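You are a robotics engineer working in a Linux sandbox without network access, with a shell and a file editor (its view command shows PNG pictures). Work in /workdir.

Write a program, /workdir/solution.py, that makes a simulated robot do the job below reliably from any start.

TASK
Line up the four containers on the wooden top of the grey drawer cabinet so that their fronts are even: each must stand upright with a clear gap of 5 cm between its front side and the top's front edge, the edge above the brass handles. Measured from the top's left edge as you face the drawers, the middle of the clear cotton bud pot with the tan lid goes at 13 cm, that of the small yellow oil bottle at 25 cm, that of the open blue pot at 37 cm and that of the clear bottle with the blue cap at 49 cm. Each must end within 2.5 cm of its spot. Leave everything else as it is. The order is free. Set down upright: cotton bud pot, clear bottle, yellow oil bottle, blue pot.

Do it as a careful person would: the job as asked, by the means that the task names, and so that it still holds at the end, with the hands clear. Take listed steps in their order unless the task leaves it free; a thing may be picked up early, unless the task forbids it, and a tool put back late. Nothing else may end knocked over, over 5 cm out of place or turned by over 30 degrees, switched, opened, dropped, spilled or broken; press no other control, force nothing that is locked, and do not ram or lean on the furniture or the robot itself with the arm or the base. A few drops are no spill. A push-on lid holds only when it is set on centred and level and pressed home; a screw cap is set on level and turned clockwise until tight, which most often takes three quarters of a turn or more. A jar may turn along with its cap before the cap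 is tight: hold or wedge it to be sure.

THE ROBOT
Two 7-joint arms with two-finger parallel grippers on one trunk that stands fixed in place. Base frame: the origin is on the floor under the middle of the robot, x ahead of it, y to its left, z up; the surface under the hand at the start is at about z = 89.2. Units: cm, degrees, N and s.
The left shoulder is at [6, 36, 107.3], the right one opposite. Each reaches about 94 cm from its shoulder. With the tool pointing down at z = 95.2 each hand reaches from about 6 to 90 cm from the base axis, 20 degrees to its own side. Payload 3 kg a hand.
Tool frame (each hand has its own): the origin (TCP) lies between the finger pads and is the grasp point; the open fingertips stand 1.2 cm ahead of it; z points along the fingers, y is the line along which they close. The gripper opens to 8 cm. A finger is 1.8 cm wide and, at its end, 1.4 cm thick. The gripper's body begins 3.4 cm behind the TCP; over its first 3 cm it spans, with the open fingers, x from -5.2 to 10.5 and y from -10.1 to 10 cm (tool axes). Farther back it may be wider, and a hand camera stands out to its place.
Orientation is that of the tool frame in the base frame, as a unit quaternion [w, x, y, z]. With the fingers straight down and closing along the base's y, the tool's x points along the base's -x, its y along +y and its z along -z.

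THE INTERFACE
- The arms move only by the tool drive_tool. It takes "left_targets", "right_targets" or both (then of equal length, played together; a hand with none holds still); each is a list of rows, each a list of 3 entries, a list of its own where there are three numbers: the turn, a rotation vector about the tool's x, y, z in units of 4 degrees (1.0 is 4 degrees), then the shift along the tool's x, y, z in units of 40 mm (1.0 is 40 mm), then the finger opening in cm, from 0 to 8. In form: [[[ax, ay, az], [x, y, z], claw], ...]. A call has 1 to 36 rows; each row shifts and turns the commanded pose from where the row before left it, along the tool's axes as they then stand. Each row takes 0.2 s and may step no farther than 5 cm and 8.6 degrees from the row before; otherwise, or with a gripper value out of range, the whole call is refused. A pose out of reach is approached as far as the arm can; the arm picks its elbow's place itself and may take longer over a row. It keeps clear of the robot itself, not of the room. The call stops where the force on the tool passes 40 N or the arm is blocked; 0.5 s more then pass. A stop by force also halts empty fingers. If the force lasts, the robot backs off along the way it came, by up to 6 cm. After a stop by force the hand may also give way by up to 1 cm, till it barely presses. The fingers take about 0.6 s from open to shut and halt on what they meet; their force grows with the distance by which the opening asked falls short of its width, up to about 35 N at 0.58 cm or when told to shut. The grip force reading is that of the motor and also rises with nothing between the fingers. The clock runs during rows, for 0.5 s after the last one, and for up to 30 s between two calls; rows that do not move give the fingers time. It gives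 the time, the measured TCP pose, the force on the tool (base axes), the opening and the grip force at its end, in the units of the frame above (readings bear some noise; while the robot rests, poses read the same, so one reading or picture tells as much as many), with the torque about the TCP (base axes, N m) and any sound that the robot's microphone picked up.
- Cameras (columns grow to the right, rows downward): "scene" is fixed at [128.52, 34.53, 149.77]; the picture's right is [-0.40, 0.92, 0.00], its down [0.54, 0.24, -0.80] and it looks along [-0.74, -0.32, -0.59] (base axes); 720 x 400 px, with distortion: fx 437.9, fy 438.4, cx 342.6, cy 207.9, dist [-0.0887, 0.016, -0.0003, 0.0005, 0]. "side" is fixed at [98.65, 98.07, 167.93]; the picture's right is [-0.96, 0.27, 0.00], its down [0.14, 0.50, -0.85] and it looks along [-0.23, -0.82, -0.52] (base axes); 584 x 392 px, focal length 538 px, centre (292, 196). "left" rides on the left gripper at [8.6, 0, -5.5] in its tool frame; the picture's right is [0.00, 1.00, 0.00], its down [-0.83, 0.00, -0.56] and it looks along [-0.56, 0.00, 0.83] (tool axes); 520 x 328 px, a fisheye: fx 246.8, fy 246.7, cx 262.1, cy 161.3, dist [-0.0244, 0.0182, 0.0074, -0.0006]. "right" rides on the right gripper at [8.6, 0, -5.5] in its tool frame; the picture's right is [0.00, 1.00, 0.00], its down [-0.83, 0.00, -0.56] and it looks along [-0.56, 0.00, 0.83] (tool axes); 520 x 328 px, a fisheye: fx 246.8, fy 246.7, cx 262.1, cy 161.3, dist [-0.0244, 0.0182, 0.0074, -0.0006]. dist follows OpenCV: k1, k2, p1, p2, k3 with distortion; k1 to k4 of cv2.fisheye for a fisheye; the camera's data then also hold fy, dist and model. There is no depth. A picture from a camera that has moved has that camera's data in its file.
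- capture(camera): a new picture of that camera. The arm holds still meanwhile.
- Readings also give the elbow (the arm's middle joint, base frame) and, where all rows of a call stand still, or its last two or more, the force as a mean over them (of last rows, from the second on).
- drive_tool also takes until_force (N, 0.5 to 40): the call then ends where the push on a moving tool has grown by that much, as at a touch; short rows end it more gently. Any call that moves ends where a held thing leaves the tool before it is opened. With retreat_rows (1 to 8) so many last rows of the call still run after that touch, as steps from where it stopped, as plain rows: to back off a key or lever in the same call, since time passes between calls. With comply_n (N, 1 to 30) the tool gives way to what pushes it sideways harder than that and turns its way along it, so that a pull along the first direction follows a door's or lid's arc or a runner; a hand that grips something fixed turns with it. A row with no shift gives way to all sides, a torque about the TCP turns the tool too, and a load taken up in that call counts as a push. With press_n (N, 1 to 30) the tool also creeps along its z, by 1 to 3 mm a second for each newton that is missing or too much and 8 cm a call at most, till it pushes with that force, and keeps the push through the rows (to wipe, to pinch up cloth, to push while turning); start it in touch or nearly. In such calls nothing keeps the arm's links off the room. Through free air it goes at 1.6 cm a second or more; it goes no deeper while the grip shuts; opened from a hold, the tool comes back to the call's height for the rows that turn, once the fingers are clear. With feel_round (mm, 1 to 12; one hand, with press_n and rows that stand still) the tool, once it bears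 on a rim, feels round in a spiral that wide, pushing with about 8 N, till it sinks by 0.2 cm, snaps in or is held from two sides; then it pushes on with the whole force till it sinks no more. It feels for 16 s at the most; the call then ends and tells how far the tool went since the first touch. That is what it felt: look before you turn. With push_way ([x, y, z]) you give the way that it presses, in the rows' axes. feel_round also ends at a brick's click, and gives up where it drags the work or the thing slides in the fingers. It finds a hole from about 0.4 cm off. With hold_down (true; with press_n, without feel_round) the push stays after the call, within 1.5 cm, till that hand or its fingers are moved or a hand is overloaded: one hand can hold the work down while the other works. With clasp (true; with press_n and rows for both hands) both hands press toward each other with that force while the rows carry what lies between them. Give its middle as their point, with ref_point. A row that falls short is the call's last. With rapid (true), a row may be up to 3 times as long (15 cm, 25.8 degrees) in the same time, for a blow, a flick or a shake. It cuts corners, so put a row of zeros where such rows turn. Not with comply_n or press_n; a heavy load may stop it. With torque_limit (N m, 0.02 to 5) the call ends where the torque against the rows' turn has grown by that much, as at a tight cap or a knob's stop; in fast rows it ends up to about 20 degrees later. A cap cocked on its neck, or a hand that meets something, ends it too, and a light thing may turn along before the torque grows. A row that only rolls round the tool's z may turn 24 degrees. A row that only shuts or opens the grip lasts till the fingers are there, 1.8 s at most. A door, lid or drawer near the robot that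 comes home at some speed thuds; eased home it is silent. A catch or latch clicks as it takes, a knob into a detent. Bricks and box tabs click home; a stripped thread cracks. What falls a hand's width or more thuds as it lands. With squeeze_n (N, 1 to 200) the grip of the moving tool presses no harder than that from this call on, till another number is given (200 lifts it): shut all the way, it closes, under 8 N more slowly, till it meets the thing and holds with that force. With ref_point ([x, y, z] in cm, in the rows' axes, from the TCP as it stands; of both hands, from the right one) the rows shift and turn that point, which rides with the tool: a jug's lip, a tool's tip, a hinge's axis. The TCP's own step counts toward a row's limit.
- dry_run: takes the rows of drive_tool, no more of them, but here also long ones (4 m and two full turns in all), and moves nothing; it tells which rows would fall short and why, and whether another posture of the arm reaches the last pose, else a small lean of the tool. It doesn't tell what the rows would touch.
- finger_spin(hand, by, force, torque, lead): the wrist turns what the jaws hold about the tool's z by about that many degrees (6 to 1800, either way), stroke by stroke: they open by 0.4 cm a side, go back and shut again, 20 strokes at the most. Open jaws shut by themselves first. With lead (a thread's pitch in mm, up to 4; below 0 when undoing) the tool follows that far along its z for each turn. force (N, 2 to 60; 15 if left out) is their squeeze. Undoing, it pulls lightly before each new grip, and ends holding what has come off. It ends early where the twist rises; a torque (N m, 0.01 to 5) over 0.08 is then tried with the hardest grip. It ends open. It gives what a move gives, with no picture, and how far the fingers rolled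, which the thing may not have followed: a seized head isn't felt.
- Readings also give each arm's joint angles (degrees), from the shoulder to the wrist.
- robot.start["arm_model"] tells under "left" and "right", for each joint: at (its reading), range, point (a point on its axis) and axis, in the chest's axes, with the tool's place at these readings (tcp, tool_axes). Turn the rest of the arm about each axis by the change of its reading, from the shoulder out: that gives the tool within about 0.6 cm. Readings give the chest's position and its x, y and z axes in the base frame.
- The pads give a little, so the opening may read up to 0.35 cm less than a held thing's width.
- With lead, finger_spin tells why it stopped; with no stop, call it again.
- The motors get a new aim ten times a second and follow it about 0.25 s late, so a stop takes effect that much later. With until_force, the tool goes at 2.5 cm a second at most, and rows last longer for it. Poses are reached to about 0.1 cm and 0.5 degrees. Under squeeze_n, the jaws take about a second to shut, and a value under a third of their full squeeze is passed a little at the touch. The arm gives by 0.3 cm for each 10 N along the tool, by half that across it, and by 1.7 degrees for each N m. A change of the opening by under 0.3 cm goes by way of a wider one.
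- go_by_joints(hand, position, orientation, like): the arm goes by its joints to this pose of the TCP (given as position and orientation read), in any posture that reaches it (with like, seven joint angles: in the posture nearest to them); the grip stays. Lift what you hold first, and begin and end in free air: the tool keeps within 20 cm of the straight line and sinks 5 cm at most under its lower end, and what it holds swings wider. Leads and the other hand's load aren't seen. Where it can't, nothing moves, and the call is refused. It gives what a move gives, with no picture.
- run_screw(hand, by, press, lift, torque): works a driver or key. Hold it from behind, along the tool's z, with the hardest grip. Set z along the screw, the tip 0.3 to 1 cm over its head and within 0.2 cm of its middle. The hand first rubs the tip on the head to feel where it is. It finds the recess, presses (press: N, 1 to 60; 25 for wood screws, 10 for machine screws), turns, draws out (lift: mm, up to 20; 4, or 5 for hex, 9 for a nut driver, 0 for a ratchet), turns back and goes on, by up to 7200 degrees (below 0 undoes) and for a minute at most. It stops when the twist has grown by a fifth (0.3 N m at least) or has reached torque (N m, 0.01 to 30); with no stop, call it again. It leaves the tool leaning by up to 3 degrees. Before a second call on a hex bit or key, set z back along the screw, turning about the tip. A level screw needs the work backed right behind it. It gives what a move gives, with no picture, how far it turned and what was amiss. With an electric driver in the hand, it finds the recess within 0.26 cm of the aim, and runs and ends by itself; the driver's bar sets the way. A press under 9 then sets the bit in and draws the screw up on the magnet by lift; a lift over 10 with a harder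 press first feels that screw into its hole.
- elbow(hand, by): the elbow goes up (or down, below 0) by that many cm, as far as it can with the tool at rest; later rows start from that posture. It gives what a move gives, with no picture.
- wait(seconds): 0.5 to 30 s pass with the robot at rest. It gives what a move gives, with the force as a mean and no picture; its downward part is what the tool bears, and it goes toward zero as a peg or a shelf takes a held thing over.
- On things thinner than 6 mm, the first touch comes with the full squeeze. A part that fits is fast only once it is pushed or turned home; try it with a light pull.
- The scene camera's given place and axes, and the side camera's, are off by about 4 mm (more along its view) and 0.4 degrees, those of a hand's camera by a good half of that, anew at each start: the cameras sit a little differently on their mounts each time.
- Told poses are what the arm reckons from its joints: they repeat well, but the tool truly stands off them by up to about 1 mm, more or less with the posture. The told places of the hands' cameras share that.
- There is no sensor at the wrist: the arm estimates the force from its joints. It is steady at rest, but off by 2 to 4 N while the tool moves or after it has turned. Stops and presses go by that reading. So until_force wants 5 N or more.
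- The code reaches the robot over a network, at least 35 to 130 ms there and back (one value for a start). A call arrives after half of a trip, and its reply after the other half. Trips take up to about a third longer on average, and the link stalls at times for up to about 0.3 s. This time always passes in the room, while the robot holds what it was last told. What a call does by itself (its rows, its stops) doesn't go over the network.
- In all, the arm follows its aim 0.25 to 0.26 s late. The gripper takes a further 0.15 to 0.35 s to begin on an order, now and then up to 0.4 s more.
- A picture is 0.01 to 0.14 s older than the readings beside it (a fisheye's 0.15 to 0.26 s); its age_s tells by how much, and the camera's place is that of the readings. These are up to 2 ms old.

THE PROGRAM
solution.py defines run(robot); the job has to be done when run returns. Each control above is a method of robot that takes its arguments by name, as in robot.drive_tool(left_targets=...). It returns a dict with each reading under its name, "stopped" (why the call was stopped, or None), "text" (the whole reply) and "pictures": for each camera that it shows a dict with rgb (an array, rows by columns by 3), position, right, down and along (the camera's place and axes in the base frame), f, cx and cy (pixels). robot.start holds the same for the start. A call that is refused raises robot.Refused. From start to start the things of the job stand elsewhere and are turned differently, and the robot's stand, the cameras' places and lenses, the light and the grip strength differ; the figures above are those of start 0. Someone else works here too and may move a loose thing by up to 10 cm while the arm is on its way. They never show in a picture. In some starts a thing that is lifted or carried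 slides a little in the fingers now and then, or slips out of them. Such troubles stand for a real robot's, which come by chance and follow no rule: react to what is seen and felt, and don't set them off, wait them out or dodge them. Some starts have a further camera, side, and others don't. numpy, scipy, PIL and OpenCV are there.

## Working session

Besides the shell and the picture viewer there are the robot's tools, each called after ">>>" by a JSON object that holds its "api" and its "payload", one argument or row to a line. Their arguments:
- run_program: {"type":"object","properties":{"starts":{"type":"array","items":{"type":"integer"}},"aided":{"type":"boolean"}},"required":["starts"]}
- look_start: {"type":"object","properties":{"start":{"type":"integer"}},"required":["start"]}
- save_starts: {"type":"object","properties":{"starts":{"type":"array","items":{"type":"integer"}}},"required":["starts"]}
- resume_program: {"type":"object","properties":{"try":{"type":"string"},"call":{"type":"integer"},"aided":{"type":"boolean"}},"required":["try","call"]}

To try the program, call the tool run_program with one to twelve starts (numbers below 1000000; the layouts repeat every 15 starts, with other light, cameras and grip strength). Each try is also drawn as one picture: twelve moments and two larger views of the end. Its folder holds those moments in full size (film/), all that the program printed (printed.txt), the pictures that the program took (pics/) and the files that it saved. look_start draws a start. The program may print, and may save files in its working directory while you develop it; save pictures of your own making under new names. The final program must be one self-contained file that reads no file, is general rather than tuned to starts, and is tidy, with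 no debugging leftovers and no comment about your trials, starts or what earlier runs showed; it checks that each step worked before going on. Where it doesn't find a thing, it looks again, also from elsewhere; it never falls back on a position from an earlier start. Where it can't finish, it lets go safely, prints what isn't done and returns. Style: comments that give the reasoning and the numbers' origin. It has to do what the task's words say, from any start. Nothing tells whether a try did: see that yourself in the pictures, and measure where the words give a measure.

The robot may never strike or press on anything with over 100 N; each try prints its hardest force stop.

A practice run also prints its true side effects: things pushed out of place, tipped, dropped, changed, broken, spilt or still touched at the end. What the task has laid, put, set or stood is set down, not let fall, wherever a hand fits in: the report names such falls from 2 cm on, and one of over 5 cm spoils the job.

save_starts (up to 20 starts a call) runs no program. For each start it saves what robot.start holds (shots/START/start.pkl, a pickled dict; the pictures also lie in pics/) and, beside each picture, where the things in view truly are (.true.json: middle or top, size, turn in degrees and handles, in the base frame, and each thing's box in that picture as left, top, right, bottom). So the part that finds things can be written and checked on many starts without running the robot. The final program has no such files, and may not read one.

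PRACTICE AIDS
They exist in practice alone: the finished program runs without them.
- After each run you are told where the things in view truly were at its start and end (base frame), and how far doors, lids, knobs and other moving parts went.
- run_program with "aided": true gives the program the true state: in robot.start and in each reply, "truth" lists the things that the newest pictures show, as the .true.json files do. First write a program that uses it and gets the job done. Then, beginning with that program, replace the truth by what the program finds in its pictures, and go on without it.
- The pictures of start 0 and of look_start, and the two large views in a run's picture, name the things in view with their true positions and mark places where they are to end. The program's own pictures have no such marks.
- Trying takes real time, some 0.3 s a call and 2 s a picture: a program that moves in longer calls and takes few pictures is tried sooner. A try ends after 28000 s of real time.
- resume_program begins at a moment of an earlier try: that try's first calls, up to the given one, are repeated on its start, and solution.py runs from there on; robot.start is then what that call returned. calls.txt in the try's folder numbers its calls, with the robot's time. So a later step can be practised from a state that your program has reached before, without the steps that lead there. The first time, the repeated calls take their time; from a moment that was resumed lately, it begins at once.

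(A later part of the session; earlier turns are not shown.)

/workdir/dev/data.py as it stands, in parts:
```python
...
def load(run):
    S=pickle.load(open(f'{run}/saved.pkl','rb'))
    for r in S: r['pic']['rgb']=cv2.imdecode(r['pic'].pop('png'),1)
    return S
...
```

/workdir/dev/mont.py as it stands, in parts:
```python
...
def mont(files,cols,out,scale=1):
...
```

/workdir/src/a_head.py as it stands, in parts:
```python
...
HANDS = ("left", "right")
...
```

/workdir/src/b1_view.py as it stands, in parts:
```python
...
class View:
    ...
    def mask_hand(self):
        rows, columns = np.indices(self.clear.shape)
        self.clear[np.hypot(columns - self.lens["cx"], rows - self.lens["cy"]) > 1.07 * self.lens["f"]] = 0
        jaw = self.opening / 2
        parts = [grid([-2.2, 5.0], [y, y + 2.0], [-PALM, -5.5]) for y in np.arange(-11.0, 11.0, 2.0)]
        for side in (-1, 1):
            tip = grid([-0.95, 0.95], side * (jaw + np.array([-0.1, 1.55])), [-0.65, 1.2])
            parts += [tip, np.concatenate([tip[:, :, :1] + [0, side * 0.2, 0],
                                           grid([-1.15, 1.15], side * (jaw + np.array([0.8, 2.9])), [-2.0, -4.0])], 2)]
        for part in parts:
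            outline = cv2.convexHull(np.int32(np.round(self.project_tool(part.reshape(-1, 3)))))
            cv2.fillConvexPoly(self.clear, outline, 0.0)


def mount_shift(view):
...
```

```bash
cd /workdir && cat src/b2_find.py
```

```text
# ---------------------------------------------------------------- finding the top

TOP_THICKNESS = 2.2
HANDLE_LEDGE = 1.3


def wooden_patch(views):
    floor_plan = grid(np.arange(15.0, 140.0), np.arange(-80.0, 80.0))
    wooden, seen = np.ones(floor_plan.shape[:2], bool), np.zeros(floor_plan.shape[:2], bool)
    for view in views:
        warmth = view.tone[..., 0] + view.tone[..., 1]
        palm = view.project_tool(grid([1.0], np.linspace(-1.5, 1.5, 9), [-PALM - 0.1]))
        pixels = view.project(at_height(floor_plan, 0.0))
        clear = view.sample(view.clear, pixels) > 0.9
        wooden &= ~clear | (view.sample(warmth, pixels) > np.median(warmth[-3:, 200:320]) + 0.24)
        seen |= clear
    labels, count = ndimage.label(ndimage.binary_opening(wooden & seen, iterations=2))
    if not count:
        return np.empty((0, 2))
    return floor_plan[labels == 1 + np.argmax(np.bincount(labels.ravel())[1:])]


def handle_evidence(top, views):
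    best = 0.0
    for view in views:
        if top.from_base(view.position[:2])[1] < -8.0:
            wall = grid(top.width / 2 + np.array([-3.0, 0.0, 3.0, -18.0, -14.0, 14.0, 18.0]), [0.0],
                        np.arange(-50.0, -5.0, 0.5))
            pixels = view.project(at_height(top.to_base(wall[..., :2]), wall[..., 2]))
            brass = view.sample(np.maximum(view.like["tan"], view.like["yellow"]), pixels)
            best = max(best, brass[:3].mean() - brass[3:].mean())
    return best


def edge_line(views, start, end, thickness, reach):
    along = (end - start) / np.linalg.norm(end - start)
    outward = np.array([along[1], -along[0]])
    t = np.linspace(0.0, 1.0, 40)[:, None]

    def contrast(shifts, step):
        line = (1 - t) * (start + shifts[:, None, :1] * outward) + t * (end + shifts[:, None, 1:] * outward)
        span = max(0.4, step) * outward
        total = 0.0
        for view in views:
            height = -thickness if (view.position[:2] - start) @ outward > 0 else 0.0
            inside, outside = (view.project(at_height(line + side * span, height)) for side in (-1, 1))
            step_down = view.sample(view.like["tan"], inside) - view.sample(view.like["tan"], outside)
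            warmth = view.tone[..., 0] + view.tone[..., 1]
            drop = np.tanh(2.0 * (view.sample(warmth, inside) - view.sample(warmth, outside)))
            total = total + (np.maximum(step_down, 0) * drop * view.sample(view.clear, outside)).mean(1)
        return total

    shift, score = best_offset(contrast, reach, 2, 3, count=17)
    return start + shift[0] * outward, end + shift[1] * outward, score


def find_top(views):
    patch = wooden_patch(views)
    if len(patch) < 900:
        return None
    for view in views:
        view.balance(patch)
    corners = cv2.boxPoints(cv2.minAreaRect(np.float32(patch))).astype(float)
    corners = corners[np.argsort(np.arctan2(*(corners - corners.mean(0)).T[::-1]))]
    options = []
    for k in range(4):
        side = corners[(k + 1) % 4] - corners[k]
        options.append(Top(corners[k], np.degrees(np.arctan2(side[0], -side[1])), np.linalg.norm(side),
                           np.linalg.norm(corners[k - 1] - corners[k])))
    evidence = [handle_evidence(option, views) for option in options]
    rough = options[int(np.argmax(evidence))]
    a, b, front_score = edge_line(views, *rough.to_base([[3.0, 0.0], [rough.width - 3.0, 0.0]]), TOP_THICKNESS, 5.0)
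    top = Top(a, np.degrees(np.arctan2(b[0] - a[0], a[1] - b[1])), rough.width, rough.free_depth)
    *left, left_score = edge_line(views, *rough.to_base([[0.0, 30.0], [0.0, 3.0]]), TOP_THICKNESS, 5.0)
    top.corner = top.to_base([top.from_base(left)[:, 0] @ [0.3, 0.7], 0.0])
    *right, right_score = edge_line(views, *rough.to_base([[rough.width, 3.0], [rough.width, 30.0]]), TOP_THICKNESS, 5.0)
    top.width = top.from_base(right)[:, 0].mean()
    u, v = top.from_base(patch).T
    depth = np.percentile(v[np.abs(u - top.width / 2) < top.width / 4], 99.5)
    *back, back_score = edge_line(views, *top.to_base([[0.75 * top.width, depth], [0.25 * top.width, depth]]), 0.0, 6.0)
    top.free_depth = top.from_base(back)[:, 1].mean() - HANDLE_LEDGE
    top.debug = (np.round(evidence, 2), np.round([front_score, left_score, right_score, back_score], 2), len(patch), round(rough.yaw,1), round(depth,1))
    return top


# ---------------------------------------------------------------- finding the containers

@dataclass(frozen=True)
class Look:
    colour: str
    rings: tuple
    body: tuple = None
    shading: float = 0.0


LOOKS = {BUDS: Look("tan", ((3.7, 8.3), (3.7, 9.45)), (2.3, 0.8, 4.5), 3.0),
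         OIL: Look("yellow", ((1.2, 1.95), (1.2, 3.8), (0.55, 4.55))),
         POT: Look("teal", ((2.9, 0.0), (3.22, 0.6), (3.5, 8.5))),
         BOTTLE: Look("blue", ((2.35, 11.6), (2.35, 14.15)))}


def presence(view, item, xy):
    look = LOOKS[item]
    xy = np.asarray(xy)[..., None, :]
    toward = view.position[:2] - xy
    toward /= np.linalg.norm(toward, axis=-1, keepdims=True) + 1e-9
    aside = toward[..., ::-1] * [1, -1]

    def share(colour, probes):
        probes = np.reshape(probes, (-1, 3))
        points = at_height(xy + probes[:, :1] * aside + probes[:, 1:2] * toward, probes[:, 2])
        return view.sample(view.like[colour], view.project(points)).mean(-1)

    radius, low, high = max(look.rings)[0], look.rings[0][1], look.rings[-1][1]
    heights = low + (high - low) * np.array([0.2, 0.5, 0.8])
    ring = heading(np.arange(0.0, 360.0, 45.0))
    inside = share(look.colour, [[*point, height] for point in 0.75 * radius * ring for height in heights])
    if look.body:
        radius, low, high = look.body
        front = 0.8 * radius * heading(np.linspace(20.0, 160.0, 5))
        return inside * share("grey", [[*point, height] for point in front for height in np.linspace(low, high, 4)])
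    beside = share(look.colour, grid([-radius - 1.0, radius + 1.0], [0.0], heights))
    return inside * (1.0 - beside)


def outline(view, item, at):
    circle = heading(np.arange(0.0, 360.0, 4.0))
    points = np.concatenate([at_height(at[:2] + radius * circle, at[2] + height) for radius, height in LOOKS[item].rings])
    pixels = view.project(points)
    hull = cv2.convexHull(np.float32(pixels), returnPoints=False).ravel()
    hull = np.append(hull, hull[0])
    marks = np.cumsum([0.0, *np.linalg.norm(np.diff(pixels[hull], axis=0), axis=1)])
    even = np.linspace(0.0, marks[-1], 72, endpoint=False)
    points = np.column_stack([np.interp(even, marks, column) for column in points[hull].T])
    pixels = view.project(points)
    normals = (np.roll(pixels, -1, 0) - np.roll(pixels, 1, 0))[:, ::-1] * [1, -1]
    return points, normals / (np.linalg.norm(normals, axis=1, keepdims=True) + 1e-9)


def fit_outline(views, item, at, reach, dimensions):
    look = LOOKS[item]
    weights = np.float32([4.0, 3.0, look.shading])
    at = np.array(at, float)

    def contrast(offsets, step):
        offsets = np.pad(offsets, ((0, 0), (0, 3 - dimensions)))
        total = 0.0
        for view in views:
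            points, normals = outline(view, item, at)
            pixels = view.project(points + offsets[:, None])
            per_cm = view.lens["f"] / np.linalg.norm(points.mean(0) - view.position)
            span = max(1.5, 0.7 * step * per_cm, 0.08 * per_cm) * normals
            change = (view.sample(view.tone, pixels - span) - view.sample(view.tone, pixels + span)) * weights
            total = total + (view.sample(view.like[look.colour], pixels - 1.5 * span)
                             * view.sample(view.clear, pixels + span)
                             * np.tanh(np.linalg.norm(change, axis=-1) / 1.5)).mean(1)
        return total / len(views)

    for _ in range(3):
        offset, score = best_offset(contrast, reach, dimensions, 1, count=11)
        at[:dimensions] += offset
        reach *= 0.35
    return at, score


def locate(views, item, top):
    margin = item.radius - 1.0
    places = top.to_base(grid(np.arange(margin, top.width - margin, 0.7),
                              np.arange(margin, top.free_depth + 8.0, 0.7)).reshape(-1, 2))
    scores = np.array([presence(view, item, places) for view in views])
    best = np.argmax(np.sum(scores ** 2, axis=0))
    good = [view for view, score in zip(views, scores[:, best]) if score > 0.5]
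    if not good:
        return None, scores[:, best], 0, 0
    at, score = fit_outline(good, item, [*places[best], 0.0], 2.0, 2)
    far = np.linalg.norm(places - places[best], axis=1) > 8
    return at[:2], scores[:, best], score, scores[:, far].max()
```

```bash
cd /workdir && cat src/c_plan.py src/d_arms.py
```

```text
# ---------------------------------------------------------------- planning

PALM = 3.4
WRIST_BEHIND, WRIST_ASIDE = 20.7, 8.8
WRIST_REACH = 70.9
LIFT = 1.5
TILTS = (0.0, 10.0, 20.0, 30.0, 38.0, 45.0, 55.0)
YAWS = np.arange(-130.0, 131.0, 10.0)
LEAST_ROOM = 0.7
EASY_ROOM = 4.0
UNDONE = 1000.0


def grip_point(item, tilt):
    sin, cos = np.sin(np.radians(tilt)), np.cos(np.radians(tilt))
    short = 0.7 * sin
    depth = min(item.grip_depth, (PALM - 0.4 - (item.solids[-1][0] - short) * sin) / cos)
    return short, item.height - depth


def grip_pose(item, xy, yaw, tilt, lift=0.0):
    short, height = grip_point(item, tilt)
    return np.array([*(xy - short * heading(yaw)), TOP_Z + height + lift, yaw, tilt])


@functools.lru_cache(maxsize=None)
def hand_underside(item, tilt):
    jaw = item.opening / 2
    boxes = [((-3.2, 3.2), (-10.3, 10.3), (-10.0, -PALM)),
             ((-5.2, 11.3), (-2.2, 2.2), (-10.0, -4.5)),
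             ((-5.0, 5.0), (-5.5, 9.0), (-29.0, -10.0))]
    for side in (-1, 1):
        boxes.append(((-1.0, 1.0), (side * jaw, side * (jaw + 1.5)), (-0.8, 1.2)))
        boxes.append(((-1.1, 1.1), (side * jaw, side * (jaw + 2.7)), (-PALM, -0.8)))
    points = np.concatenate([
        np.stack(np.meshgrid(*[np.linspace(a, b, int(abs(b - a)) + 2) for a, b in box]), -1).reshape(-1, 3)
        for box in boxes])
    short, height = grip_point(item, tilt)
    points = tool_rotation(0.0, tilt).apply(points) + [-short, 0.0, height]
    points = points[np.argsort(points[:, 2])]
    _, lowest = np.unique(np.round(points[:, :2] / 0.6), axis=0, return_index=True)
    return points[lowest]


def gap_to(item, across, height):
    return np.min([np.hypot(np.maximum(across - radius, 0), np.maximum(height - top, 0))
                   for radius, top in item.solids], axis=0)


@functools.lru_cache(maxsize=None)
def room_table(item, tilt, other):
    points = hand_underside(item, tilt)
    points = points[points[:, 2] <= max(other.height + EASY_ROOM, points[:, 2].min())]
    ahead, aside = np.mgrid[-30:31, -30:31]
    across = np.hypot(ahead[..., None] - points[:, 0], aside[..., None] - points[:, 1])
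    return gap_to(other, across, points[:, 2]).min(-1)


def wrist_of(shoulder, tcp, fingers):
    flange = tcp - WRIST_BEHIND * fingers
    aside = shoulder - flange
    aside = aside - fingers * np.sum(aside * fingers, -1, keepdims=True)
    return flange + WRIST_ASIDE * aside / np.linalg.norm(aside, axis=-1, keepdims=True)


@dataclass
class Move:
    item: Container
    hand: str
    tilt: float
    path: np.ndarray
    yaws: np.ndarray
    cost: float


class Planner:
    def __init__(self, top, shoulders):
        self.top, self.shoulders = top, shoulders

    def pose_costs(self, item, hand, tilt, xy, others):
        short, height = grip_point(item, tilt)
        ahead, aside = heading(YAWS), heading(YAWS + 90.0)
        shoulder = self.shoulders[hand]
        xy = xy[..., None, :]
        flat = xy - short * ahead
        tcp = np.concatenate([flat, np.full(flat.shape[:-1] + (1,), TOP_Z + height)], -1)
        lean = np.radians(tilt)
        fingers = np.column_stack([np.sin(lean) * ahead, np.full(len(YAWS), -np.cos(lean))])
        wrist = wrist_of(shoulder, tcp, fingers)
        stretch = np.linalg.norm(wrist - shoulder, axis=-1)

        points = hand_underside(item, tilt)
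        inward = self.top.axes[1]
        overhang = np.max(np.outer(ahead @ inward, points[:, 0]) + np.outer(aside @ inward, points[:, 1]), 1)
        room = self.top.free_depth - np.maximum(self.top.from_base(xy)[..., 1] + overhang,
                                                self.top.from_base(wrist[..., :2])[..., 1] + 11.0)
        for other, at in others.items():
            offset = at - xy
            index = [np.sum(offset * ahead, -1) + 30, np.sum(offset * aside, -1) + 30]
            room = np.minimum(room, ndimage.map_coordinates(room_table(item, tilt, other), index,
                                                            order=1, mode="nearest"))
            across = np.linalg.norm(wrist[..., :2] - at, axis=-1)
            room = np.minimum(room, gap_to(other, across - 6.0, wrist[..., 2] - TOP_Z) - 6.0)

        outward = xy - shoulder[:2]
        twist = np.abs(YAWS - np.degrees(np.arctan2(outward[..., 1], outward[..., 0])))
        sideways = np.sin(lean) * np.sin(np.radians(np.minimum(twist, 90.0)))
        idle = PARKED[HANDS[1 - HANDS.index(hand)]]
        allowed = ((room > LEAST_ROOM) & (stretch < WRIST_REACH) & (twist <= 100.0) & (sideways < 0.3)
                   & (np.linalg.norm(xy - idle[:2], axis=-1) > 27.0) & (points[:, 2].min() > LEAST_ROOM))
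        cost = (np.maximum(EASY_ROOM - room, 0) ** 2 + 0.15 * np.maximum(stretch - 67.0, 0) ** 2
                + 0.5 * (twist / 90.0) ** 2 + 10.0 * sideways ** 2)
        return np.where(allowed, cost, np.inf)

    def paths(self, item, start, goal, others):
        line = goal - start
        length = max(np.linalg.norm(line), 1e-6)
        normal = np.array([-line[1], line[0]]) / length
        t = np.linspace(0.0, 1.0, 31)[:, None]
        bends = [(0.5, 0.0)] + [(at, side * by) for at in (0.0, 0.5, 1.0) for by in (8.0, 16.0, 26.0)
                                for side in (-1, 1)]
        paths = np.array([(1 - t) ** 2 * start + 2 * t * (1 - t) * (start + at * line + by * normal) + t ** 2 * goal
                          for at, by in bends])
        cost = 0.04 * np.linalg.norm(np.diff(paths, axis=1), axis=-1).sum(1)
        u, v = np.moveaxis(self.top.from_base(paths), -1, 0)
        gaps = [np.minimum(np.minimum(u, self.top.width - u), v) - item.radius,
                self.top.free_depth - v - item.radius]
        gaps += [np.linalg.norm(paths - at, axis=-1) - item.radius - other.radius for other, at in others.items()]
        for gap in gaps:
            least = gap.min(1)
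            cost += np.where(least > min(LEAST_ROOM, gap[0, 0] - 0.05), np.maximum(EASY_ROOM - least, 0) ** 2, np.inf)
        return paths[np.isfinite(cost)], cost[np.isfinite(cost)]

    def best_move(self, item, goal, places, avoid=()):
        others = {other: at for other, at in places.items() if other is not item}
        paths, path_cost = self.paths(item, places[item], goal, others)
        if not len(paths):
            return None
        grips = []
        for hand in HANDS:
            for tilt in TILTS:
                ends = self.pose_costs(item, hand, tilt, paths[0, [0, -1]], others)
                extra = 0.02 * tilt + (tilt / 40.0) ** 4 + 3.0 * avoid.count((item, hand, tilt))
                grips.append((ends.min(1).sum() + extra, extra, hand, tilt))
        best = None
        for bound, extra, hand, tilt in sorted(grips):
            if bound + path_cost.min() >= (best.cost if best else np.inf):
                break
            costs = self.pose_costs(item, hand, tilt, paths, others)
            costs[:, 1:-1] *= 0.1
            totals, yaws = cheapest_yaws(costs)
            totals += path_cost + extra
            k = np.argmin(totals)
            if totals[k] < (best.cost if best else np.inf):
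                best = Move(item, hand, tilt, paths[k], yaws[k], totals[k])
        return best

    def best_order(self, places, todo, avoid):
        @functools.lru_cache(maxsize=None)
        def solve(left):
            now = {item: self.top.spot(item) if item in todo and item not in left else at
                   for item, at in places.items()}
            best = (UNDONE * len(left), None)
            for item in left:
                move = self.best_move(item, self.top.spot(item), now, avoid)
                if move:
                    cost = move.cost + solve(tuple(other for other in left if other is not item))[0]
                    if cost < best[0]:
                        best = (cost, move)
            return best
        return solve(tuple(todo))

    def next_move(self, places, todo, avoid=()):
        cost, move = self.best_order(places, todo, avoid)
        if cost < UNDONE:
            return move
        cost -= UNDONE / 2
        grid = self.top.to_base(np.mgrid[10:self.top.width - 9:7, 8:self.top.free_depth - 11:7].reshape(2, -1).T)
        for item in places:
            taken = [at for other, at in places.items() if other is not item]
            taken += [self.top.spot(other) for other in todo if other is not item]
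            space = np.linalg.norm(grid[:, None] - np.array(taken + [places[item]]), axis=-1).min(1)
            for aside in grid[np.argsort(-space)[:6]]:
                first = self.best_move(item, aside, places, avoid)
                if first:
                    then = [other for other in places if other in todo or other is item]
                    total = first.cost + self.best_order({**places, item: aside}, then, avoid)[0]
                    if total < cost:
                        cost, move = total, first
                    if total < UNDONE:
                        break
        return move


def cheapest_yaws(costs):
    count, steps, width = costs.shape
    total, came = costs[:, 0], []
    for step in range(1, steps):
        padded = np.pad(total, ((0, 0), (1, 1)), constant_values=np.inf)
        options = np.stack([padded[:, :-2] + 0.15, total, padded[:, 2:] + 0.15])
        came.append(options.argmin(0) - 1)
        total = options.min(0) + costs[:, step]
    index = [total.argmin(1)]
    for turn in reversed(came):
        index.append(np.clip(index[-1] + turn[np.arange(count), index[-1]], 0, width - 1))
    return total.min(1), YAWS[np.array(index[::-1]).T]


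# ---------------------------------------------------------------- moving the arms

MAX_ROWS = 36
TRAVEL_STEP, NEAR_STEP, CARRY_STEP, TOUCH_STEP = 4.0, 2.0, 1.6, 0.5
TURN_STEP = 7.0
TOUCH_FORCE = 7.0


class Arms:
    def __init__(self, robot):
        self.robot, self.state = robot, robot.start
        chest, axes = np.array(robot.start["chest position"]), np.array(robot.start["chest axes"])
        self.shoulders = {hand: chest + np.array(robot.start["arm_model"][hand]["point"][0]) @ axes
                          for hand in HANDS}
        self.opening = {hand: 8.0 for hand in HANDS}

    def frame(self, hand):
        w, x, y, z = self.state[f"{hand}_orientation"]
        return np.array(self.state[f"{hand}_position"]), Rotation.from_quat([x, y, z, w])

    def pose(self, hand):
        position, rotation = self.frame(hand)
        _, closing, fingers = rotation.as_matrix().T
        yaw = np.degrees(np.arctan2(-closing[0], closing[1]))
        return np.array([*position, yaw, np.degrees(np.arctan2(fingers[:2] @ heading(yaw), -fingers[2]))])

    def width(self, hand):
        return self.state[f"{hand}_width"]

    def within_reach(self, hand, pose):
        pose = np.array(pose, float)
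        shoulder = self.shoulders[hand]
        arm = wrist_of(shoulder, pose[:3], tool_rotation(*pose[3:]).apply([0, 0, 1])) - shoulder
        level = np.linalg.norm(arm[:2])
        pose[:2] -= arm[:2] / level * max(0.0, level - np.sqrt((WRIST_REACH + 0.3) ** 2 - arm[2] ** 2))
        return pose

    def rows(self, hand, poses, step):
        way = np.array([self.pose(hand), *poses])
        legs = np.diff(way, axis=0)
        turn_step = min(TURN_STEP, 3.0 * step)
        marks = np.cumsum([0.0, *np.maximum(np.linalg.norm(legs[:, :3], axis=1) / step,
                                            np.linalg.norm(legs[:, 3:], axis=1) / turn_step) + 1e-6])
        count = int(np.ceil(marks[-1])) + 1
        pace = np.minimum(1.0, 0.5 * np.minimum(np.arange(1, count + 1), np.arange(count, 0, -1)))
        position, rotation = self.frame(hand)
        rows = []
        for mark in np.cumsum(pace) / pace.sum() * marks[-1]:
            pose = np.array([np.interp(mark, marks, column) for column in way.T])
            turned = tool_rotation(*pose[3:])
            rows.append([((rotation.inv() * turned).as_rotvec(degrees=True) / 4.0).tolist(),
                         (rotation.inv().apply(pose[:3] - position) / 4.0).tolist(), self.opening[hand]])
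            position, rotation = pose[:3], turned
        return rows

    def drive(self, hand, rows, **options):
        self.state = self.robot.drive_tool(**{f"{hand}_targets": rows}, **options)
        return not self.state["stopped"]

    def move(self, hand, poses, step, **options):
        rows = self.rows(hand, poses, step)
        for first in range(0, len(rows), MAX_ROWS):
            if not self.drive(hand, rows[first:first + MAX_ROWS], **options):
                return False
        return np.linalg.norm(self.pose(hand)[:3] - poses[-1][:3]) < 0.6

    def rise(self, hand, z, step=NEAR_STEP):
        pose = self.pose(hand)
        if pose[2] > z - 0.2:
            return True
        pose[2] = z
        return self.move(hand, [self.within_reach(hand, pose)], step)

    def fingers(self, hand, opening, **options):
        self.opening[hand] = opening
        self.drive(hand, [[[0, 0, 0], [0, 0, 0], opening]] * 3, **options)
```

```bash
cd /workdir && cat src/e_job.py dev/truth_eyes.py dev/lib.py dev/data.py dev/mont.py dev/t_find.py
```

```text
# ---------------------------------------------------------------- the job

class Job:
    def __init__(self, robot):
        self.arms = Arms(robot)
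        self.eyes = Eyes(robot, self.arms)
        self.failed = []

    def travel_z(self, move):
        below_tcp = grip_point(move.item, move.tilt)[1] - hand_underside(move.item, move.tilt)[:, 2].min()
        return TOP_Z + BOTTLE.height + 3.0 + below_tcp

    def gate(self, move, pose):
        gate = pose.copy()
        gate[2] = self.travel_z(move)
        gate[:2] -= heading(pose[3]) * np.tan(np.radians(pose[4])) * (gate[2] - pose[2])
        excess = self.top.from_base(gate[:2])[1] - (self.top.free_depth - 14.0)
        gate[:2] -= max(excess, 0.0) * self.top.axes[1]
        return self.arms.within_reach(move.hand, gate)

    def park(self, hand):
        self.arms.opening[hand] = 8.0
        self.arms.move(hand, [PARKED[hand]], TRAVEL_STEP)

    def do(self, move):
        arms, eyes = self.arms, self.eyes
        item, hand, tilt = move.item, move.hand, move.tilt
        pick = lambda xy, lift=0.0: grip_pose(item, xy, move.yaws[0], tilt, lift)
        xy = move.path[0]
        arms.opening[hand] = item.opening
        arms.move(hand, [self.gate(move, pick(xy))], TRAVEL_STEP)
        seen = eyes.close_look(hand, item, xy, 'gate')
        if np.linalg.norm(seen - xy) > 1: return
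        above = pick(seen); above[2] = self.travel_z(move)
        hover = item.height - grip_point(item, tilt)[1] + 2.5
        arms.move(hand, [arms.within_reach(hand, above), arms.within_reach(hand, pick(seen, hover))], NEAR_STEP)
        seen = eyes.close_look(hand, item, xy, 'hover')
        if np.linalg.norm(seen - xy) > 1: return
        arms.move(hand, [pick(seen, hover - 0.7), pick(seen)], TOUCH_STEP, until_force=TOUCH_FORCE)
        eyes.close_look(hand, item, xy, 'around')
        arms.fingers(hand, 0.0, squeeze_n=item.squeeze)
        eyes.close_look(hand, item, xy, 'gripped')
        if not arms.move(hand, [pick(seen, LIFT)], TOUCH_STEP): return
        eyes.close_look(hand, item, xy, 'lifted')
        yaws = move.yaws.copy()
        yaws[1:-1] = ndimage.gaussian_filter1d(yaws, 1.0, mode="nearest")[1:-1]
        way = [grip_pose(item, at, yaw, tilt, LIFT) for at, yaw in zip(move.path, yaws)]
        if not arms.move(hand, way[1:], CARRY_STEP): return
        eyes.close_look(hand, item, xy, 'carried')
        arms.move(hand, [grip_pose(item, move.path[-1], yaws[-1], tilt, -0.1)], 0.3, until_force=TOUCH_FORCE)
        arms.fingers(hand, item.opening)
        arms.rise(hand, arms.pose(hand)[2] + hover, 1.0)
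        eyes.close_look(hand, item, xy, 'released')

    def run(self):
        for hand in HANDS:
            self.park(hand)
        self.top = self.eyes.find_top()
        planner = Planner(self.top, self.arms.shoulders)
        self.eyes.lookouts(self.top)
        for _ in range(12):
            places = self.eyes.survey()
            todo = [c for c in CONTAINERS if np.linalg.norm(places[c] - self.top.spot(c)) > 1.0]
            if not todo:
                break
            move = planner.next_move(places, todo)
            if move is None:
                print("stuck"); break
            print("MOVE", move.item.name, move.hand, move.tilt, move.yaws[[0, -1]], round(move.cost, 1))
            self.do(move)
            self.arms.fingers(move.hand, move.item.opening)
            self.arms.rise(move.hand, self.travel_z(move))
            self.arms.opening[move.hand] = 8.0
            self.arms.move(move.hand, [self.gate(move, self.arms.pose(move.hand)), PARKED[move.hand]], TRAVEL_STEP)
        self.eyes.lookouts(self.top)
        print("RESULT", {c.name: (self.top.from_base(places[c]) - self.top.from_base(self.top.spot(c))).round(1).tolist() for c in CONTAINERS})


def run(robot):
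    Job(robot).run()

import pickle
NM={BUDS:'cotton bud pot',OIL:'yellow oil bottle',POT:'blue tool pot',BOTTLE:'cleaning alcohol bottle'}
SAVED=[]
import builtins
def print(*a):
    with open('log.txt','a') as f: builtins.print(*a,file=f)
    if a[0] in ('RESULT','stuck'): builtins.print(*a)
class Eyes:
    def __init__(s,robot,arms):
        s.r=robot; s.arms=arms
    def cap(s,c,tag):
        r=s.r.capture(camera=c)
        p=dict(r['pictures'][c]); p['png']=cv2.imencode('.png',p.pop('rgb'))[1]
        SAVED.append(dict(cam=c,tag=tag,pic=p,truth=dict(s.r.T),state={k:v for k,v in s.arms.state.items() if k not in('pictures','truth')}))
    def find_top(s):
        t=s.r.T['spares cabinet top']; top=Top(np.zeros(2),t['yaw'],62.,41.); top.corner=np.array(t['centre'][:2])-top.to_base([31,29]); return top
    def lookouts(s,top):
        for h,u,v,yaw in (('left',20,2,-5),('right',52,20,75)):
            s.arms.move(h,[np.array([*top.to_base([u,v]),124,top.yaw+yaw,0])],TRAVEL_STEP); s.cap(h,('lookout',None))
            s.arms.move(h,[PARKED[h]],TRAVEL_STEP)
    def survey(s):
        for c in ('left','right','scene'): s.cap(c,('survey',None))
        return {c:np.array(s.r.T[n]['centre'][:2]) for c,n in NM.items()}
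    def close_look(s,hand,item,xy,tag):
        s.cap(hand,(tag,item.name)); return np.array(s.r.T[NM[item]]['centre'][:2])
class Log:
    def __init__(s,r):
        s.r=r; s.start=r.start; s.Refused=r.Refused; s.T={}; s.upd(r.start)
    def upd(s,r):
        for t in r.get('truth',[]):
            o=s.T.get(t['name'])
            if o and 'size' in t and (o['centre']!=t['centre'] or o['tilt']!=t['tilt']): print('        truth',t['name'],o['centre'],'->',t['centre'],'tilt',t['tilt'],'yaw',t['yaw'])
            s.T[t['name']]=t
    def __getattr__(s,n):
        def f(**k):
            r=getattr(s.r,n)(**k)
            if n=='drive_tool':
                h='left' if 'left_targets' in k else 'right'
                print('  t%.1f'%r['t'],h,len(k[h+'_targets']),{a:b for a,b in k.items() if 'targets' not in a},r[h+'_position'],'w',r[h+'_width'],r[h+'_gripper_force'],'F',r[h+'_wrist_force'],'q',[round(x) for x in r[h+'_joint angles']],r['stopped'] or '',{a:b for a,b in r.items() if not a.startswith(('left','right','chest')) and a not in('t','text','stopped','pictures','truth')} or '')
            s.upd(r); return r
        return f
_run=run
def run(robot):
    try: _run(Log(robot))
    finally: pickle.dump(SAVED,open('saved.pkl','wb'))
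import sys; sys.path.insert(0,'/workdir/dev')
from data import *; from mont import mont
import glob as _g
exec(compile(''.join(open(f).read() for f in sorted(_g.glob('/workdir/src/*.py'))),'core','exec'))
NM={BUDS:'cotton bud pot',OIL:'yellow oil bottle',POT:'blue tool pot',BOTTLE:'cleaning alcohol bottle'}
BY={c.name:c for c in CONTAINERS}
def true_top(T):
    t=T['spares cabinet top']; top=Top(np.zeros(2),t['yaw'],62.,41.); top.corner=np.array(t['centre'][:2])-top.to_base([31,29]); return top
def true_places(T): return {c:np.array(T[n]['centre'][:2]) for c,n in NM.items()}
import pickle,glob,cv2,numpy as np
NMS={'cotton bud pot':'cotton bud pot','yellow oil bottle':'yellow oil bottle','blue pot':'blue tool pot','clear bottle':'cleaning alcohol bottle'}
def load(run):
    S=pickle.load(open(f'{run}/saved.pkl','rb'))
    for r in S: r['pic']['rgb']=cv2.imdecode(r['pic'].pop('png'),1)
    return S
def runs(pat='*'): return [f[:-10] for f in sorted(glob.glob(f'/workdir/runs/{pat}/saved.pkl'))]
import sys,cv2,numpy as np
def mont(files,cols,out,scale=1):
    ims=[cv2.imread(f) if isinstance(f,str) else f for f in files]
    h=max(i.shape[0] for i in ims);w=max(i.shape[1] for i in ims)
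    rows=(len(ims)+cols-1)//cols
    M=np.zeros((rows*h,cols*w,3),np.uint8)
    for k,i in enumerate(ims):
        M[k//cols*h:k//cols*h+i.shape[0],k%cols*w:k%cols*w+i.shape[1]]=i
    if scale!=1: M=cv2.resize(M,None,fx=scale,fy=scale,interpolation=cv2.INTER_AREA if scale<1 else cv2.INTER_CUBIC)
    cv2.imwrite(out,M)
if __name__=='__main__':
    mont(sys.argv[4:],int(sys.argv[2]),sys.argv[1],float(sys.argv[3]))
from lib import *
import time,collections
np.set_printoptions(suppress=True,linewidth=200)
E=collections.defaultdict(list)
for run in runs(sys.argv[1] if len(sys.argv)>1 else '*'):
    S=load(run); sv=[r for r in S if r['tag'][0]=='survey' and r['cam'] in HANDS]
    sh={r['cam']:mount_shift(View(r['pic'],opening=8.))[0] for r in sv[:2]}
    mk=lambda r:View(r['pic'],sh[r['cam']],r['state'][r['cam']+'_width'])
    t0=time.time(); V=[mk(r) for r in sv[:2]]; top=find_top(V); tt=true_top(sv[0]['truth']); wood={h:v.wood for h,v in zip(HANDS,V)}
    print(run[-11:],tt.from_base(top.corner).round(2),round(top.yaw,2),round(top.width,1),round(top.free_depth,1),top.debug,'%.1fs'%(time.time()-t0))
    for k in range(0,len(sv),2):
        V=[mk(r) for r in sv[k:k+2]]; pl=true_places(sv[k+1]['truth'])
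        for h,v in zip(HANDS,V): v.classify(wood[h])
        for c in CONTAINERS:
            xy,sc,fs,second=locate(V,c,top)
            if xy is None or np.linalg.norm(xy-pl[c])>.8: print('   BAD',k,c.name,None if xy is None else (xy-pl[c]).round(1),sc.round(2),round(fs,2))
            else: E['survey',c.name].append([*(xy-pl[c]),0,sc.max(),fs,second])
    for r in S:
        if r['tag'][0] in('gate','hover','around','gripped','carried','released'):
            c=BY[r['tag'][1]]; v=mk(r); v.classify(wood[r['cam']]); t=r['truth'][NM[c]]; p=np.array([*t['centre'][:2],t['foot_top_z'][0]-89.2])
            at,fs=fit_outline([v],c,p+[.5,-.5,0],1.5,2 if r['tag'][0]=='gate' else 3)
            e=at-p; a=v.axes[0][:2]
            E[r['tag'][0],c.name].append([e[:2]@a,e[:2]@[a[1],-a[0]],e[2],presence(v,c,at[:2]),fs,0])
for k in sorted(E):
    X=np.array(E[k]); print(k[0].ljust(8),k[1][:6],len(X),'mean',X.mean(0)[:3].round(2),'sd',X.std(0)[:3].round(2),'max',np.abs(X[:,:3]).max(0).round(2),'pres min %.2f fit min %.2f med %.2f second %.2f'%(X[:,3].min(),X[:,4].min(),np.median(X[:,4]),X[:,5].max()))
```

```bash
cd /workdir/dev && cat > t_mask.py <<'EOF'
from lib import *
S=load('/workdir/runs/005_start0')
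sv=[r for r in S if r['tag'][0]=='survey' and r['cam'] in HANDS]
sh={r['cam']:mount_shift(View(r['pic'],opening=8.))[0] for r in sv[:2]}
ims=[]
for r in sv[:2]+[r for r in S if r['tag'][0] in('hover','gripped')][:7]:
    v=View(r['pic'],sh[r['cam']],r['state'][r['cam']+'_width'])
    im=r['pic']['rgb'][...,::-1].copy()
    cs,_=cv2.findContours(np.uint8(v.clear>0.5),cv2.RETR_LIST,cv2.CHAIN_APPROX_NONE)
    cv2.drawContours(im,cs,-1,(0,0,255),1)
    cv2.putText(im,str(r['tag']),(60,20),0,.5,(0,255,0))
    ims.append(im)
mont(ims,3,'m1.png')
EOF
python3 t_mask.py
```

```text
(no output)
```

View /workdir/dev/m1.png

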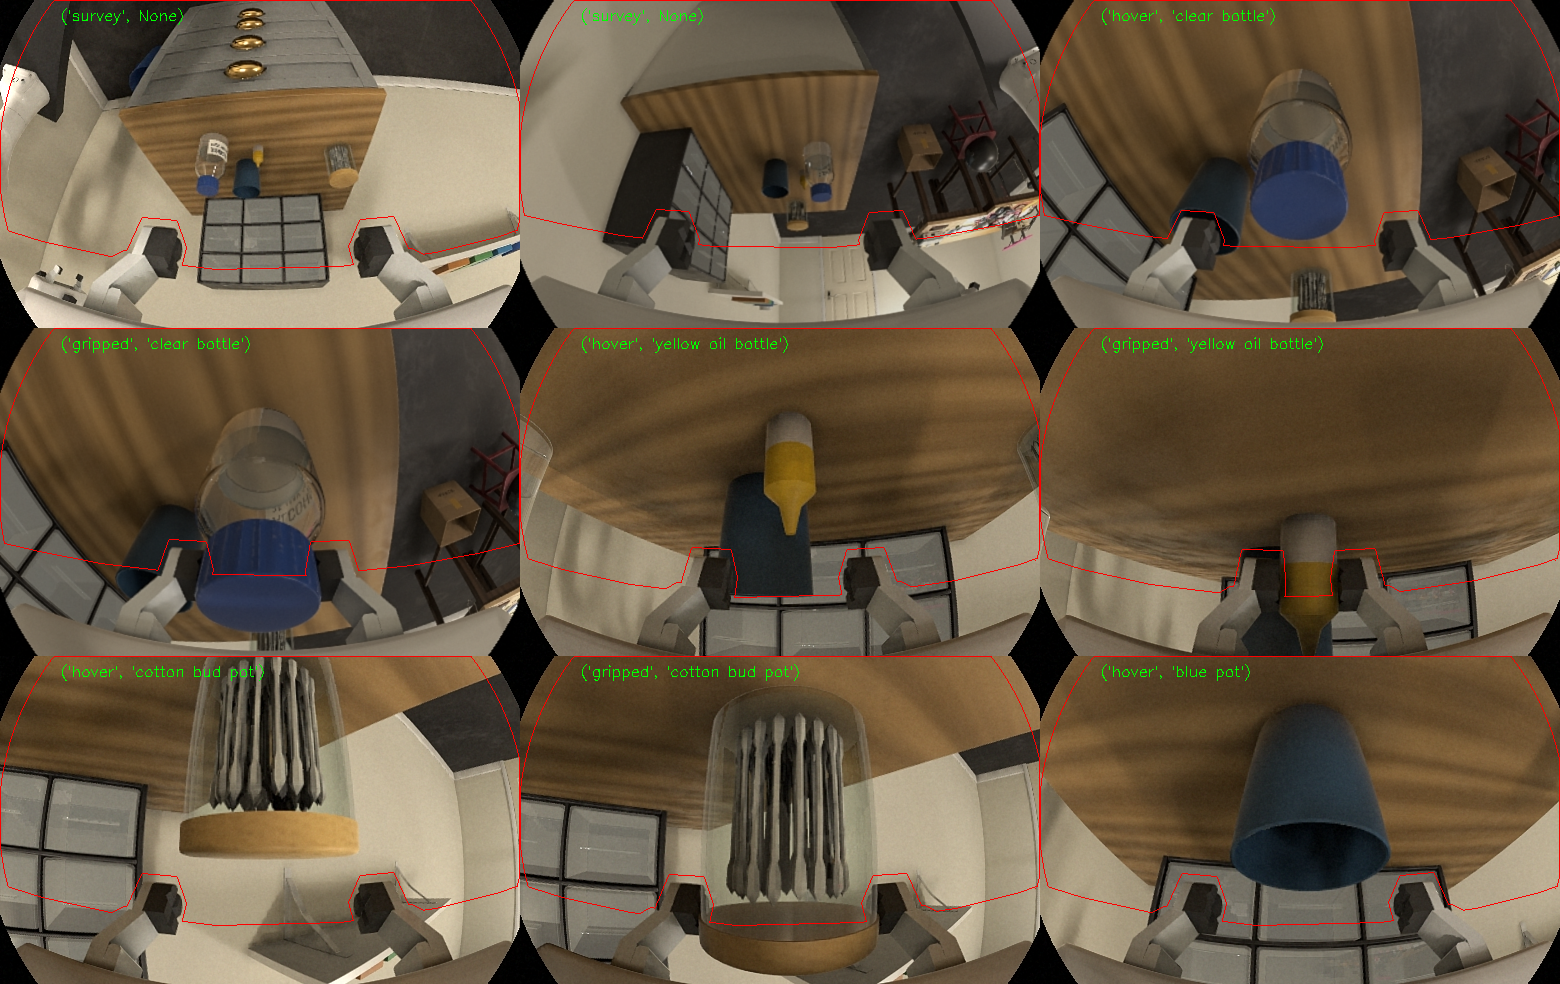

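View /workdir/start0/pics/000_scene.png

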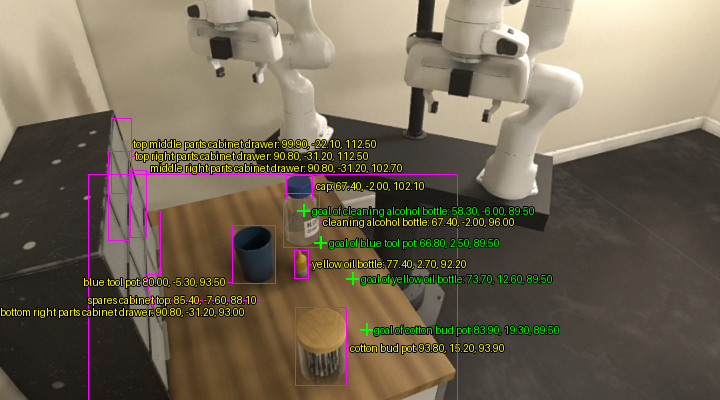

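```bash
cd /workdir/dev && sed -i 's/parts = \[grid(\[-2.2, 5.0\], \[y, y + 2.0\], \[-PALM, -5.5\])/parts = [grid([-3.0, 2.0], [y, y + 2.0], [-PALM])/' ../src/b1_view.py && python3 t_mask.py && python3 t_find.py
```

```text
/004_start3 [0.82 0.17] -44.83 61.4 25.3 (array([0.  , 0.  , 0.  , 0.46]), array([0.95, 0.63, 1.01, 0.25], dtype=float32), 1301, np.float64(-45.0), np.float64(28.8)) 0.1s
/005_start0 [-0.1  0.3] -44.98 61.8 18.8 (array([0.  , 0.  , 0.  , 0.48]), array([0.82, 0.65, 0.83, 0.38], dtype=float32), 1039, np.float64(-45.0), np.float64(21.4)) 0.1s
/005_start1 [0.62 0.1 ] -44.64 61.4 40.9 (array([0.  , 0.  , 0.  , 0.55]), array([0.79, 0.63, 0.96, 0.78], dtype=float32), 1520, np.float64(-45.0), np.float64(41.6)) 0.1s
005_start10 [ 0.24 -0.02] -44.71 61.7 41.2 (array([0.  , 0.  , 0.  , 0.54]), array([0.86, 0.58, 0.79, 0.69], dtype=float32), 1555, np.float64(-45.0), np.float64(40.3)) 0.1s
005_start11 [0.54 0.08] -44.78 61.3 40.7 (array([0.  , 0.  , 0.  , 0.56]), array([0.78, 0.42, 1.03, 0.73], dtype=float32), 1659, np.float64(-45.0), np.float64(41.6)) 0.1s
005_start12 [ 0.37 -0.33] -44.76 61.4 41.3 (array([0. , 0. , 0. , 0.5]), array([0.82, 0.58, 0.83, 0.57], dtype=float32), 1527, np.float64(-45.0), np.float64(42.0)) 0.1s
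/005_start2 [0.44 0.04] -44.91 61.5 41.0 (array([0.  , 0.  , 0.  , 0.49]), array([0.87, 0.66, 0.96, 0.66], dtype=float32), 1954, np.float64(-45.0), np.float64(41.7)) 0.1s
/005_start4 [0.09 0.23] -45.15 61.6 41.1 (array([0.  , 0.  , 0.  , 0.51]), array([0.76, 0.63, 0.89, 0.74], dtype=float32), 1620, np.float64(-45.0), np.float64(41.6)) 0.1s
/005_start5 [ 1.83 -0.73] -36.33 65.9 36.9 (array([0.  , 0.  , 0.  , 0.42]), array([0.07, 0.67, 0.17, 0.6 ], dtype=float32), 1625, np.float64(-30.1), np.float64(39.8)) 0.1s
/005_start6 [0.35 0.38] -45.13 42.0 40.5 (array([0., 0., 0., 0.]), array([0.79, 0.65, 0.02, 0.69], dtype=float32), 956, np.float64(-46.8), np.float64(41.5)) 0.1s
   BAD 4 clear bottle None [0. 0.] 0
   BAD 6 clear bottle None [0. 0.] 0
   BAD 8 clear bottle None [0. 0.] 0
/005_start7 [0.34 0.65] -45.24 61.4 40.5 (array([0. , 0. , 0. , 0.5]), array([0.83, 0.58, 0.87, 0.56], dtype=float32), 1622, np.float64(-45.0), np.float64(41.2)) 0.1s
   BAD 0 yellow oil bottle [ 1.1 -1.9] [0.94 0.  ] 0.51
   BAD 2 yellow oil bottle [ 0.4 -0.7] [0.99 0.  ] 0.65
   BAD 6 yellow oil bottle [ 0.4 -0.7] [0.99 0.04] 0.67
/005_start8 [0.72 0.08] -44.83 61.3 40.9 (array([0. , 0. , 0. , 0.5]), array([0.84, 0.6 , 0.94, 0.65], dtype=float32), 1715, np.float64(-45.0), np.float64(41.7)) 0.1s
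   BAD 6 blue pot [-0.5 -0.7] [0.99 0.75] 0.57
   BAD 6 clear bottle [-0.4 -0.7] [1.   0.91] 0.57
/005_start9 [0.73 0.08] -44.88 61.4 17.5 (array([0.  , 0.  , 0.  , 0.52]), array([0.81, 0.61, 0.97, 0.29], dtype=float32), 976, np.float64(-45.0), np.float64(25.3)) 0.1s
   BAD 6 blue pot None [0.23 0.06] 0
around   blue p 13 mean [ 0.41  1.28 -0.51] sd [0.4  0.67 0.54] max [1.13 2.47 1.68] pres min 0.50 fit min 0.11 med 0.15 second 0.00
around   clear  13 mean [ 0.02  0.22 -0.17] sd [0.05 0.05 0.07] max [0.12 0.31 0.26] pres min 0.74 fit min 0.43 med 0.55 second 0.00
around   cotton 12 mean [-0.03  1.64 -0.1 ] sd [0.14 0.94 0.95] max [0.29 2.87 1.89] pres min 0.20 fit min 0.27 med 0.37 second 0.00
around   yellow 13 mean [0.01 0.4  0.08] sd [0.1  0.11 0.1 ] max [0.17 0.63 0.23] pres min 0.93 fit min 0.70 med 0.76 second 0.00
carried  blue p 13 mean [ 0.25  1.14 -0.53] sd [0.26 0.69 0.71] max [0.97 2.27 2.07] pres min 0.55 fit min 0.11 med 0.19 second 0.00
carried  clear  13 mean [ 0.01  0.55 -0.5 ] sd [0.07 0.6  0.64] max [0.14 2.04 2.07] pres min 0.76 fit min 0.23 med 0.32 second 0.00
carried  cotton 12 mean [-0.02  1.84 -0.11] sd [0.13 0.97 0.99] max [0.28 2.96 2.17] pres min 0.00 fit min 0.23 med 0.38 second 0.00
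carried  yellow 13 mean [0.06 0.64 0.05] sd [0.11 0.65 0.13] max [0.23 2.27 0.25] pres min 0.29 fit min 0.31 med 0.35 second 0.00
gate     blue p 14 mean [-0.04  0.17  0.  ] sd [0.09 0.13 0.  ] max [0.21 0.54 0.  ] pres min 0.64 fit min 0.36 med 0.46 second 0.00
gate     clear  13 mean [-0.01  0.03  0.  ] sd [0.06 0.12 0.  ] max [0.15 0.2  0.  ] pres min 0.91 fit min 0.32 med 0.51 second 0.00
gate     cotton 15 mean [-0.02  0.22  0.  ] sd [0.11 0.18 0.  ] max [0.22 0.61 0.  ] pres min 0.20 fit min 0.48 med 0.58 second 0.00
gate     yellow 13 mean [-0.    0.33  0.  ] sd [0.14 0.14 0.  ] max [0.24 0.55 0.  ] pres min 0.95 fit min 0.62 med 0.68 second 0.00
gripped  blue p 13 mean [ 0.35  1.28 -0.54] sd [0.33 0.55 0.55] max [0.9  2.1  1.61] pres min 0.50 fit min 0.09 med 0.12 second 0.00
gripped  clear  13 mean [ 0.04  0.63 -0.59] sd [0.06 0.63 0.68] max [0.17 1.89 1.91] pres min 0.55 fit min 0.25 med 0.34 second 0.00
gripped  cotton 12 mean [-0.04  1.56 -0.15] sd [0.13 1.   0.95] max [0.29 2.87 2.17] pres min 0.20 fit min 0.25 med 0.37 second 0.00
gripped  yellow 13 mean [0.04 0.61 0.05] sd [0.13 0.66 0.11] max [0.22 2.15 0.23] pres min 0.95 fit min 0.31 med 0.35 second 0.00
hover    blue p 14 mean [-0.01  0.1   0.01] sd [0.08 0.13 0.07] max [0.19 0.48 0.1 ] pres min 0.79 fit min 0.30 med 0.37 second 0.00
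hover    clear  13 mean [ 0.01  0.24 -0.23] sd [0.07 0.04 0.07] max [0.16 0.32 0.37] pres min 0.96 fit min 0.56 med 0.67 second 0.00
hover    cotton 15 mean [-0.01  0.23  0.  ] sd [0.11 0.17 0.11] max [0.22 0.58 0.2 ] pres min 0.64 fit min 0.45 med 0.57 second 0.00
hover    yellow 13 mean [-0.    0.46 -0.15] sd [0.11 0.14 0.19] max [0.21 0.81 0.43] pres min 0.91 fit min 0.61 med 0.69 second 0.00
released blue p 13 mean [-0.03  0.11 -0.03] sd [0.08 0.14 0.08] max [0.17 0.49 0.21] pres min 0.41 fit min 0.28 med 0.38 second 0.00
released clear  13 mean [ 0.01  0.21 -0.22] sd [0.08 0.05 0.07] max [0.15 0.3  0.3 ] pres min 0.95 fit min 0.44 med 0.57 second 0.00
released cotton 12 mean [-0.    0.39  0.1 ] sd [0.09 0.64 0.23] max [0.11 2.47 0.85] pres min 0.46 fit min 0.41 med 0.56 second 0.00
released yellow 13 mean [ 0.01  0.4  -0.09] sd [0.07 0.09 0.16] max [0.12 0.54 0.36] pres min 0.91 fit min 0.64 med 0.70 second 0.00
survey   blue p 66 mean [-0.05 -0.23  0.  ] sd [0.21 0.27 0.  ] max [0.53 0.65 0.  ] pres min 0.73 fit min 0.36 med 0.53 second 0.80
survey   clear  64 mean [-0.05 -0.05  0.  ] sd [0.11 0.25 0.  ] max [0.29 0.62 0.  ] pres min 0.90 fit min 0.43 med 0.58 second 0.08
survey   cotton 68 mean [-0.15  0.01  0.  ] sd [0.22 0.2  0.  ] max [0.62 0.5  0.  ] pres min 0.97 fit min 0.58 med 0.70 second 0.55
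survey   yellow 65 mean [ 0.09 -0.24  0.  ] sd [0.19 0.2  0.  ] max [0.58 0.65 0.  ] pres min 0.89 fit min 0.55 med 0.70 second 0.34
```

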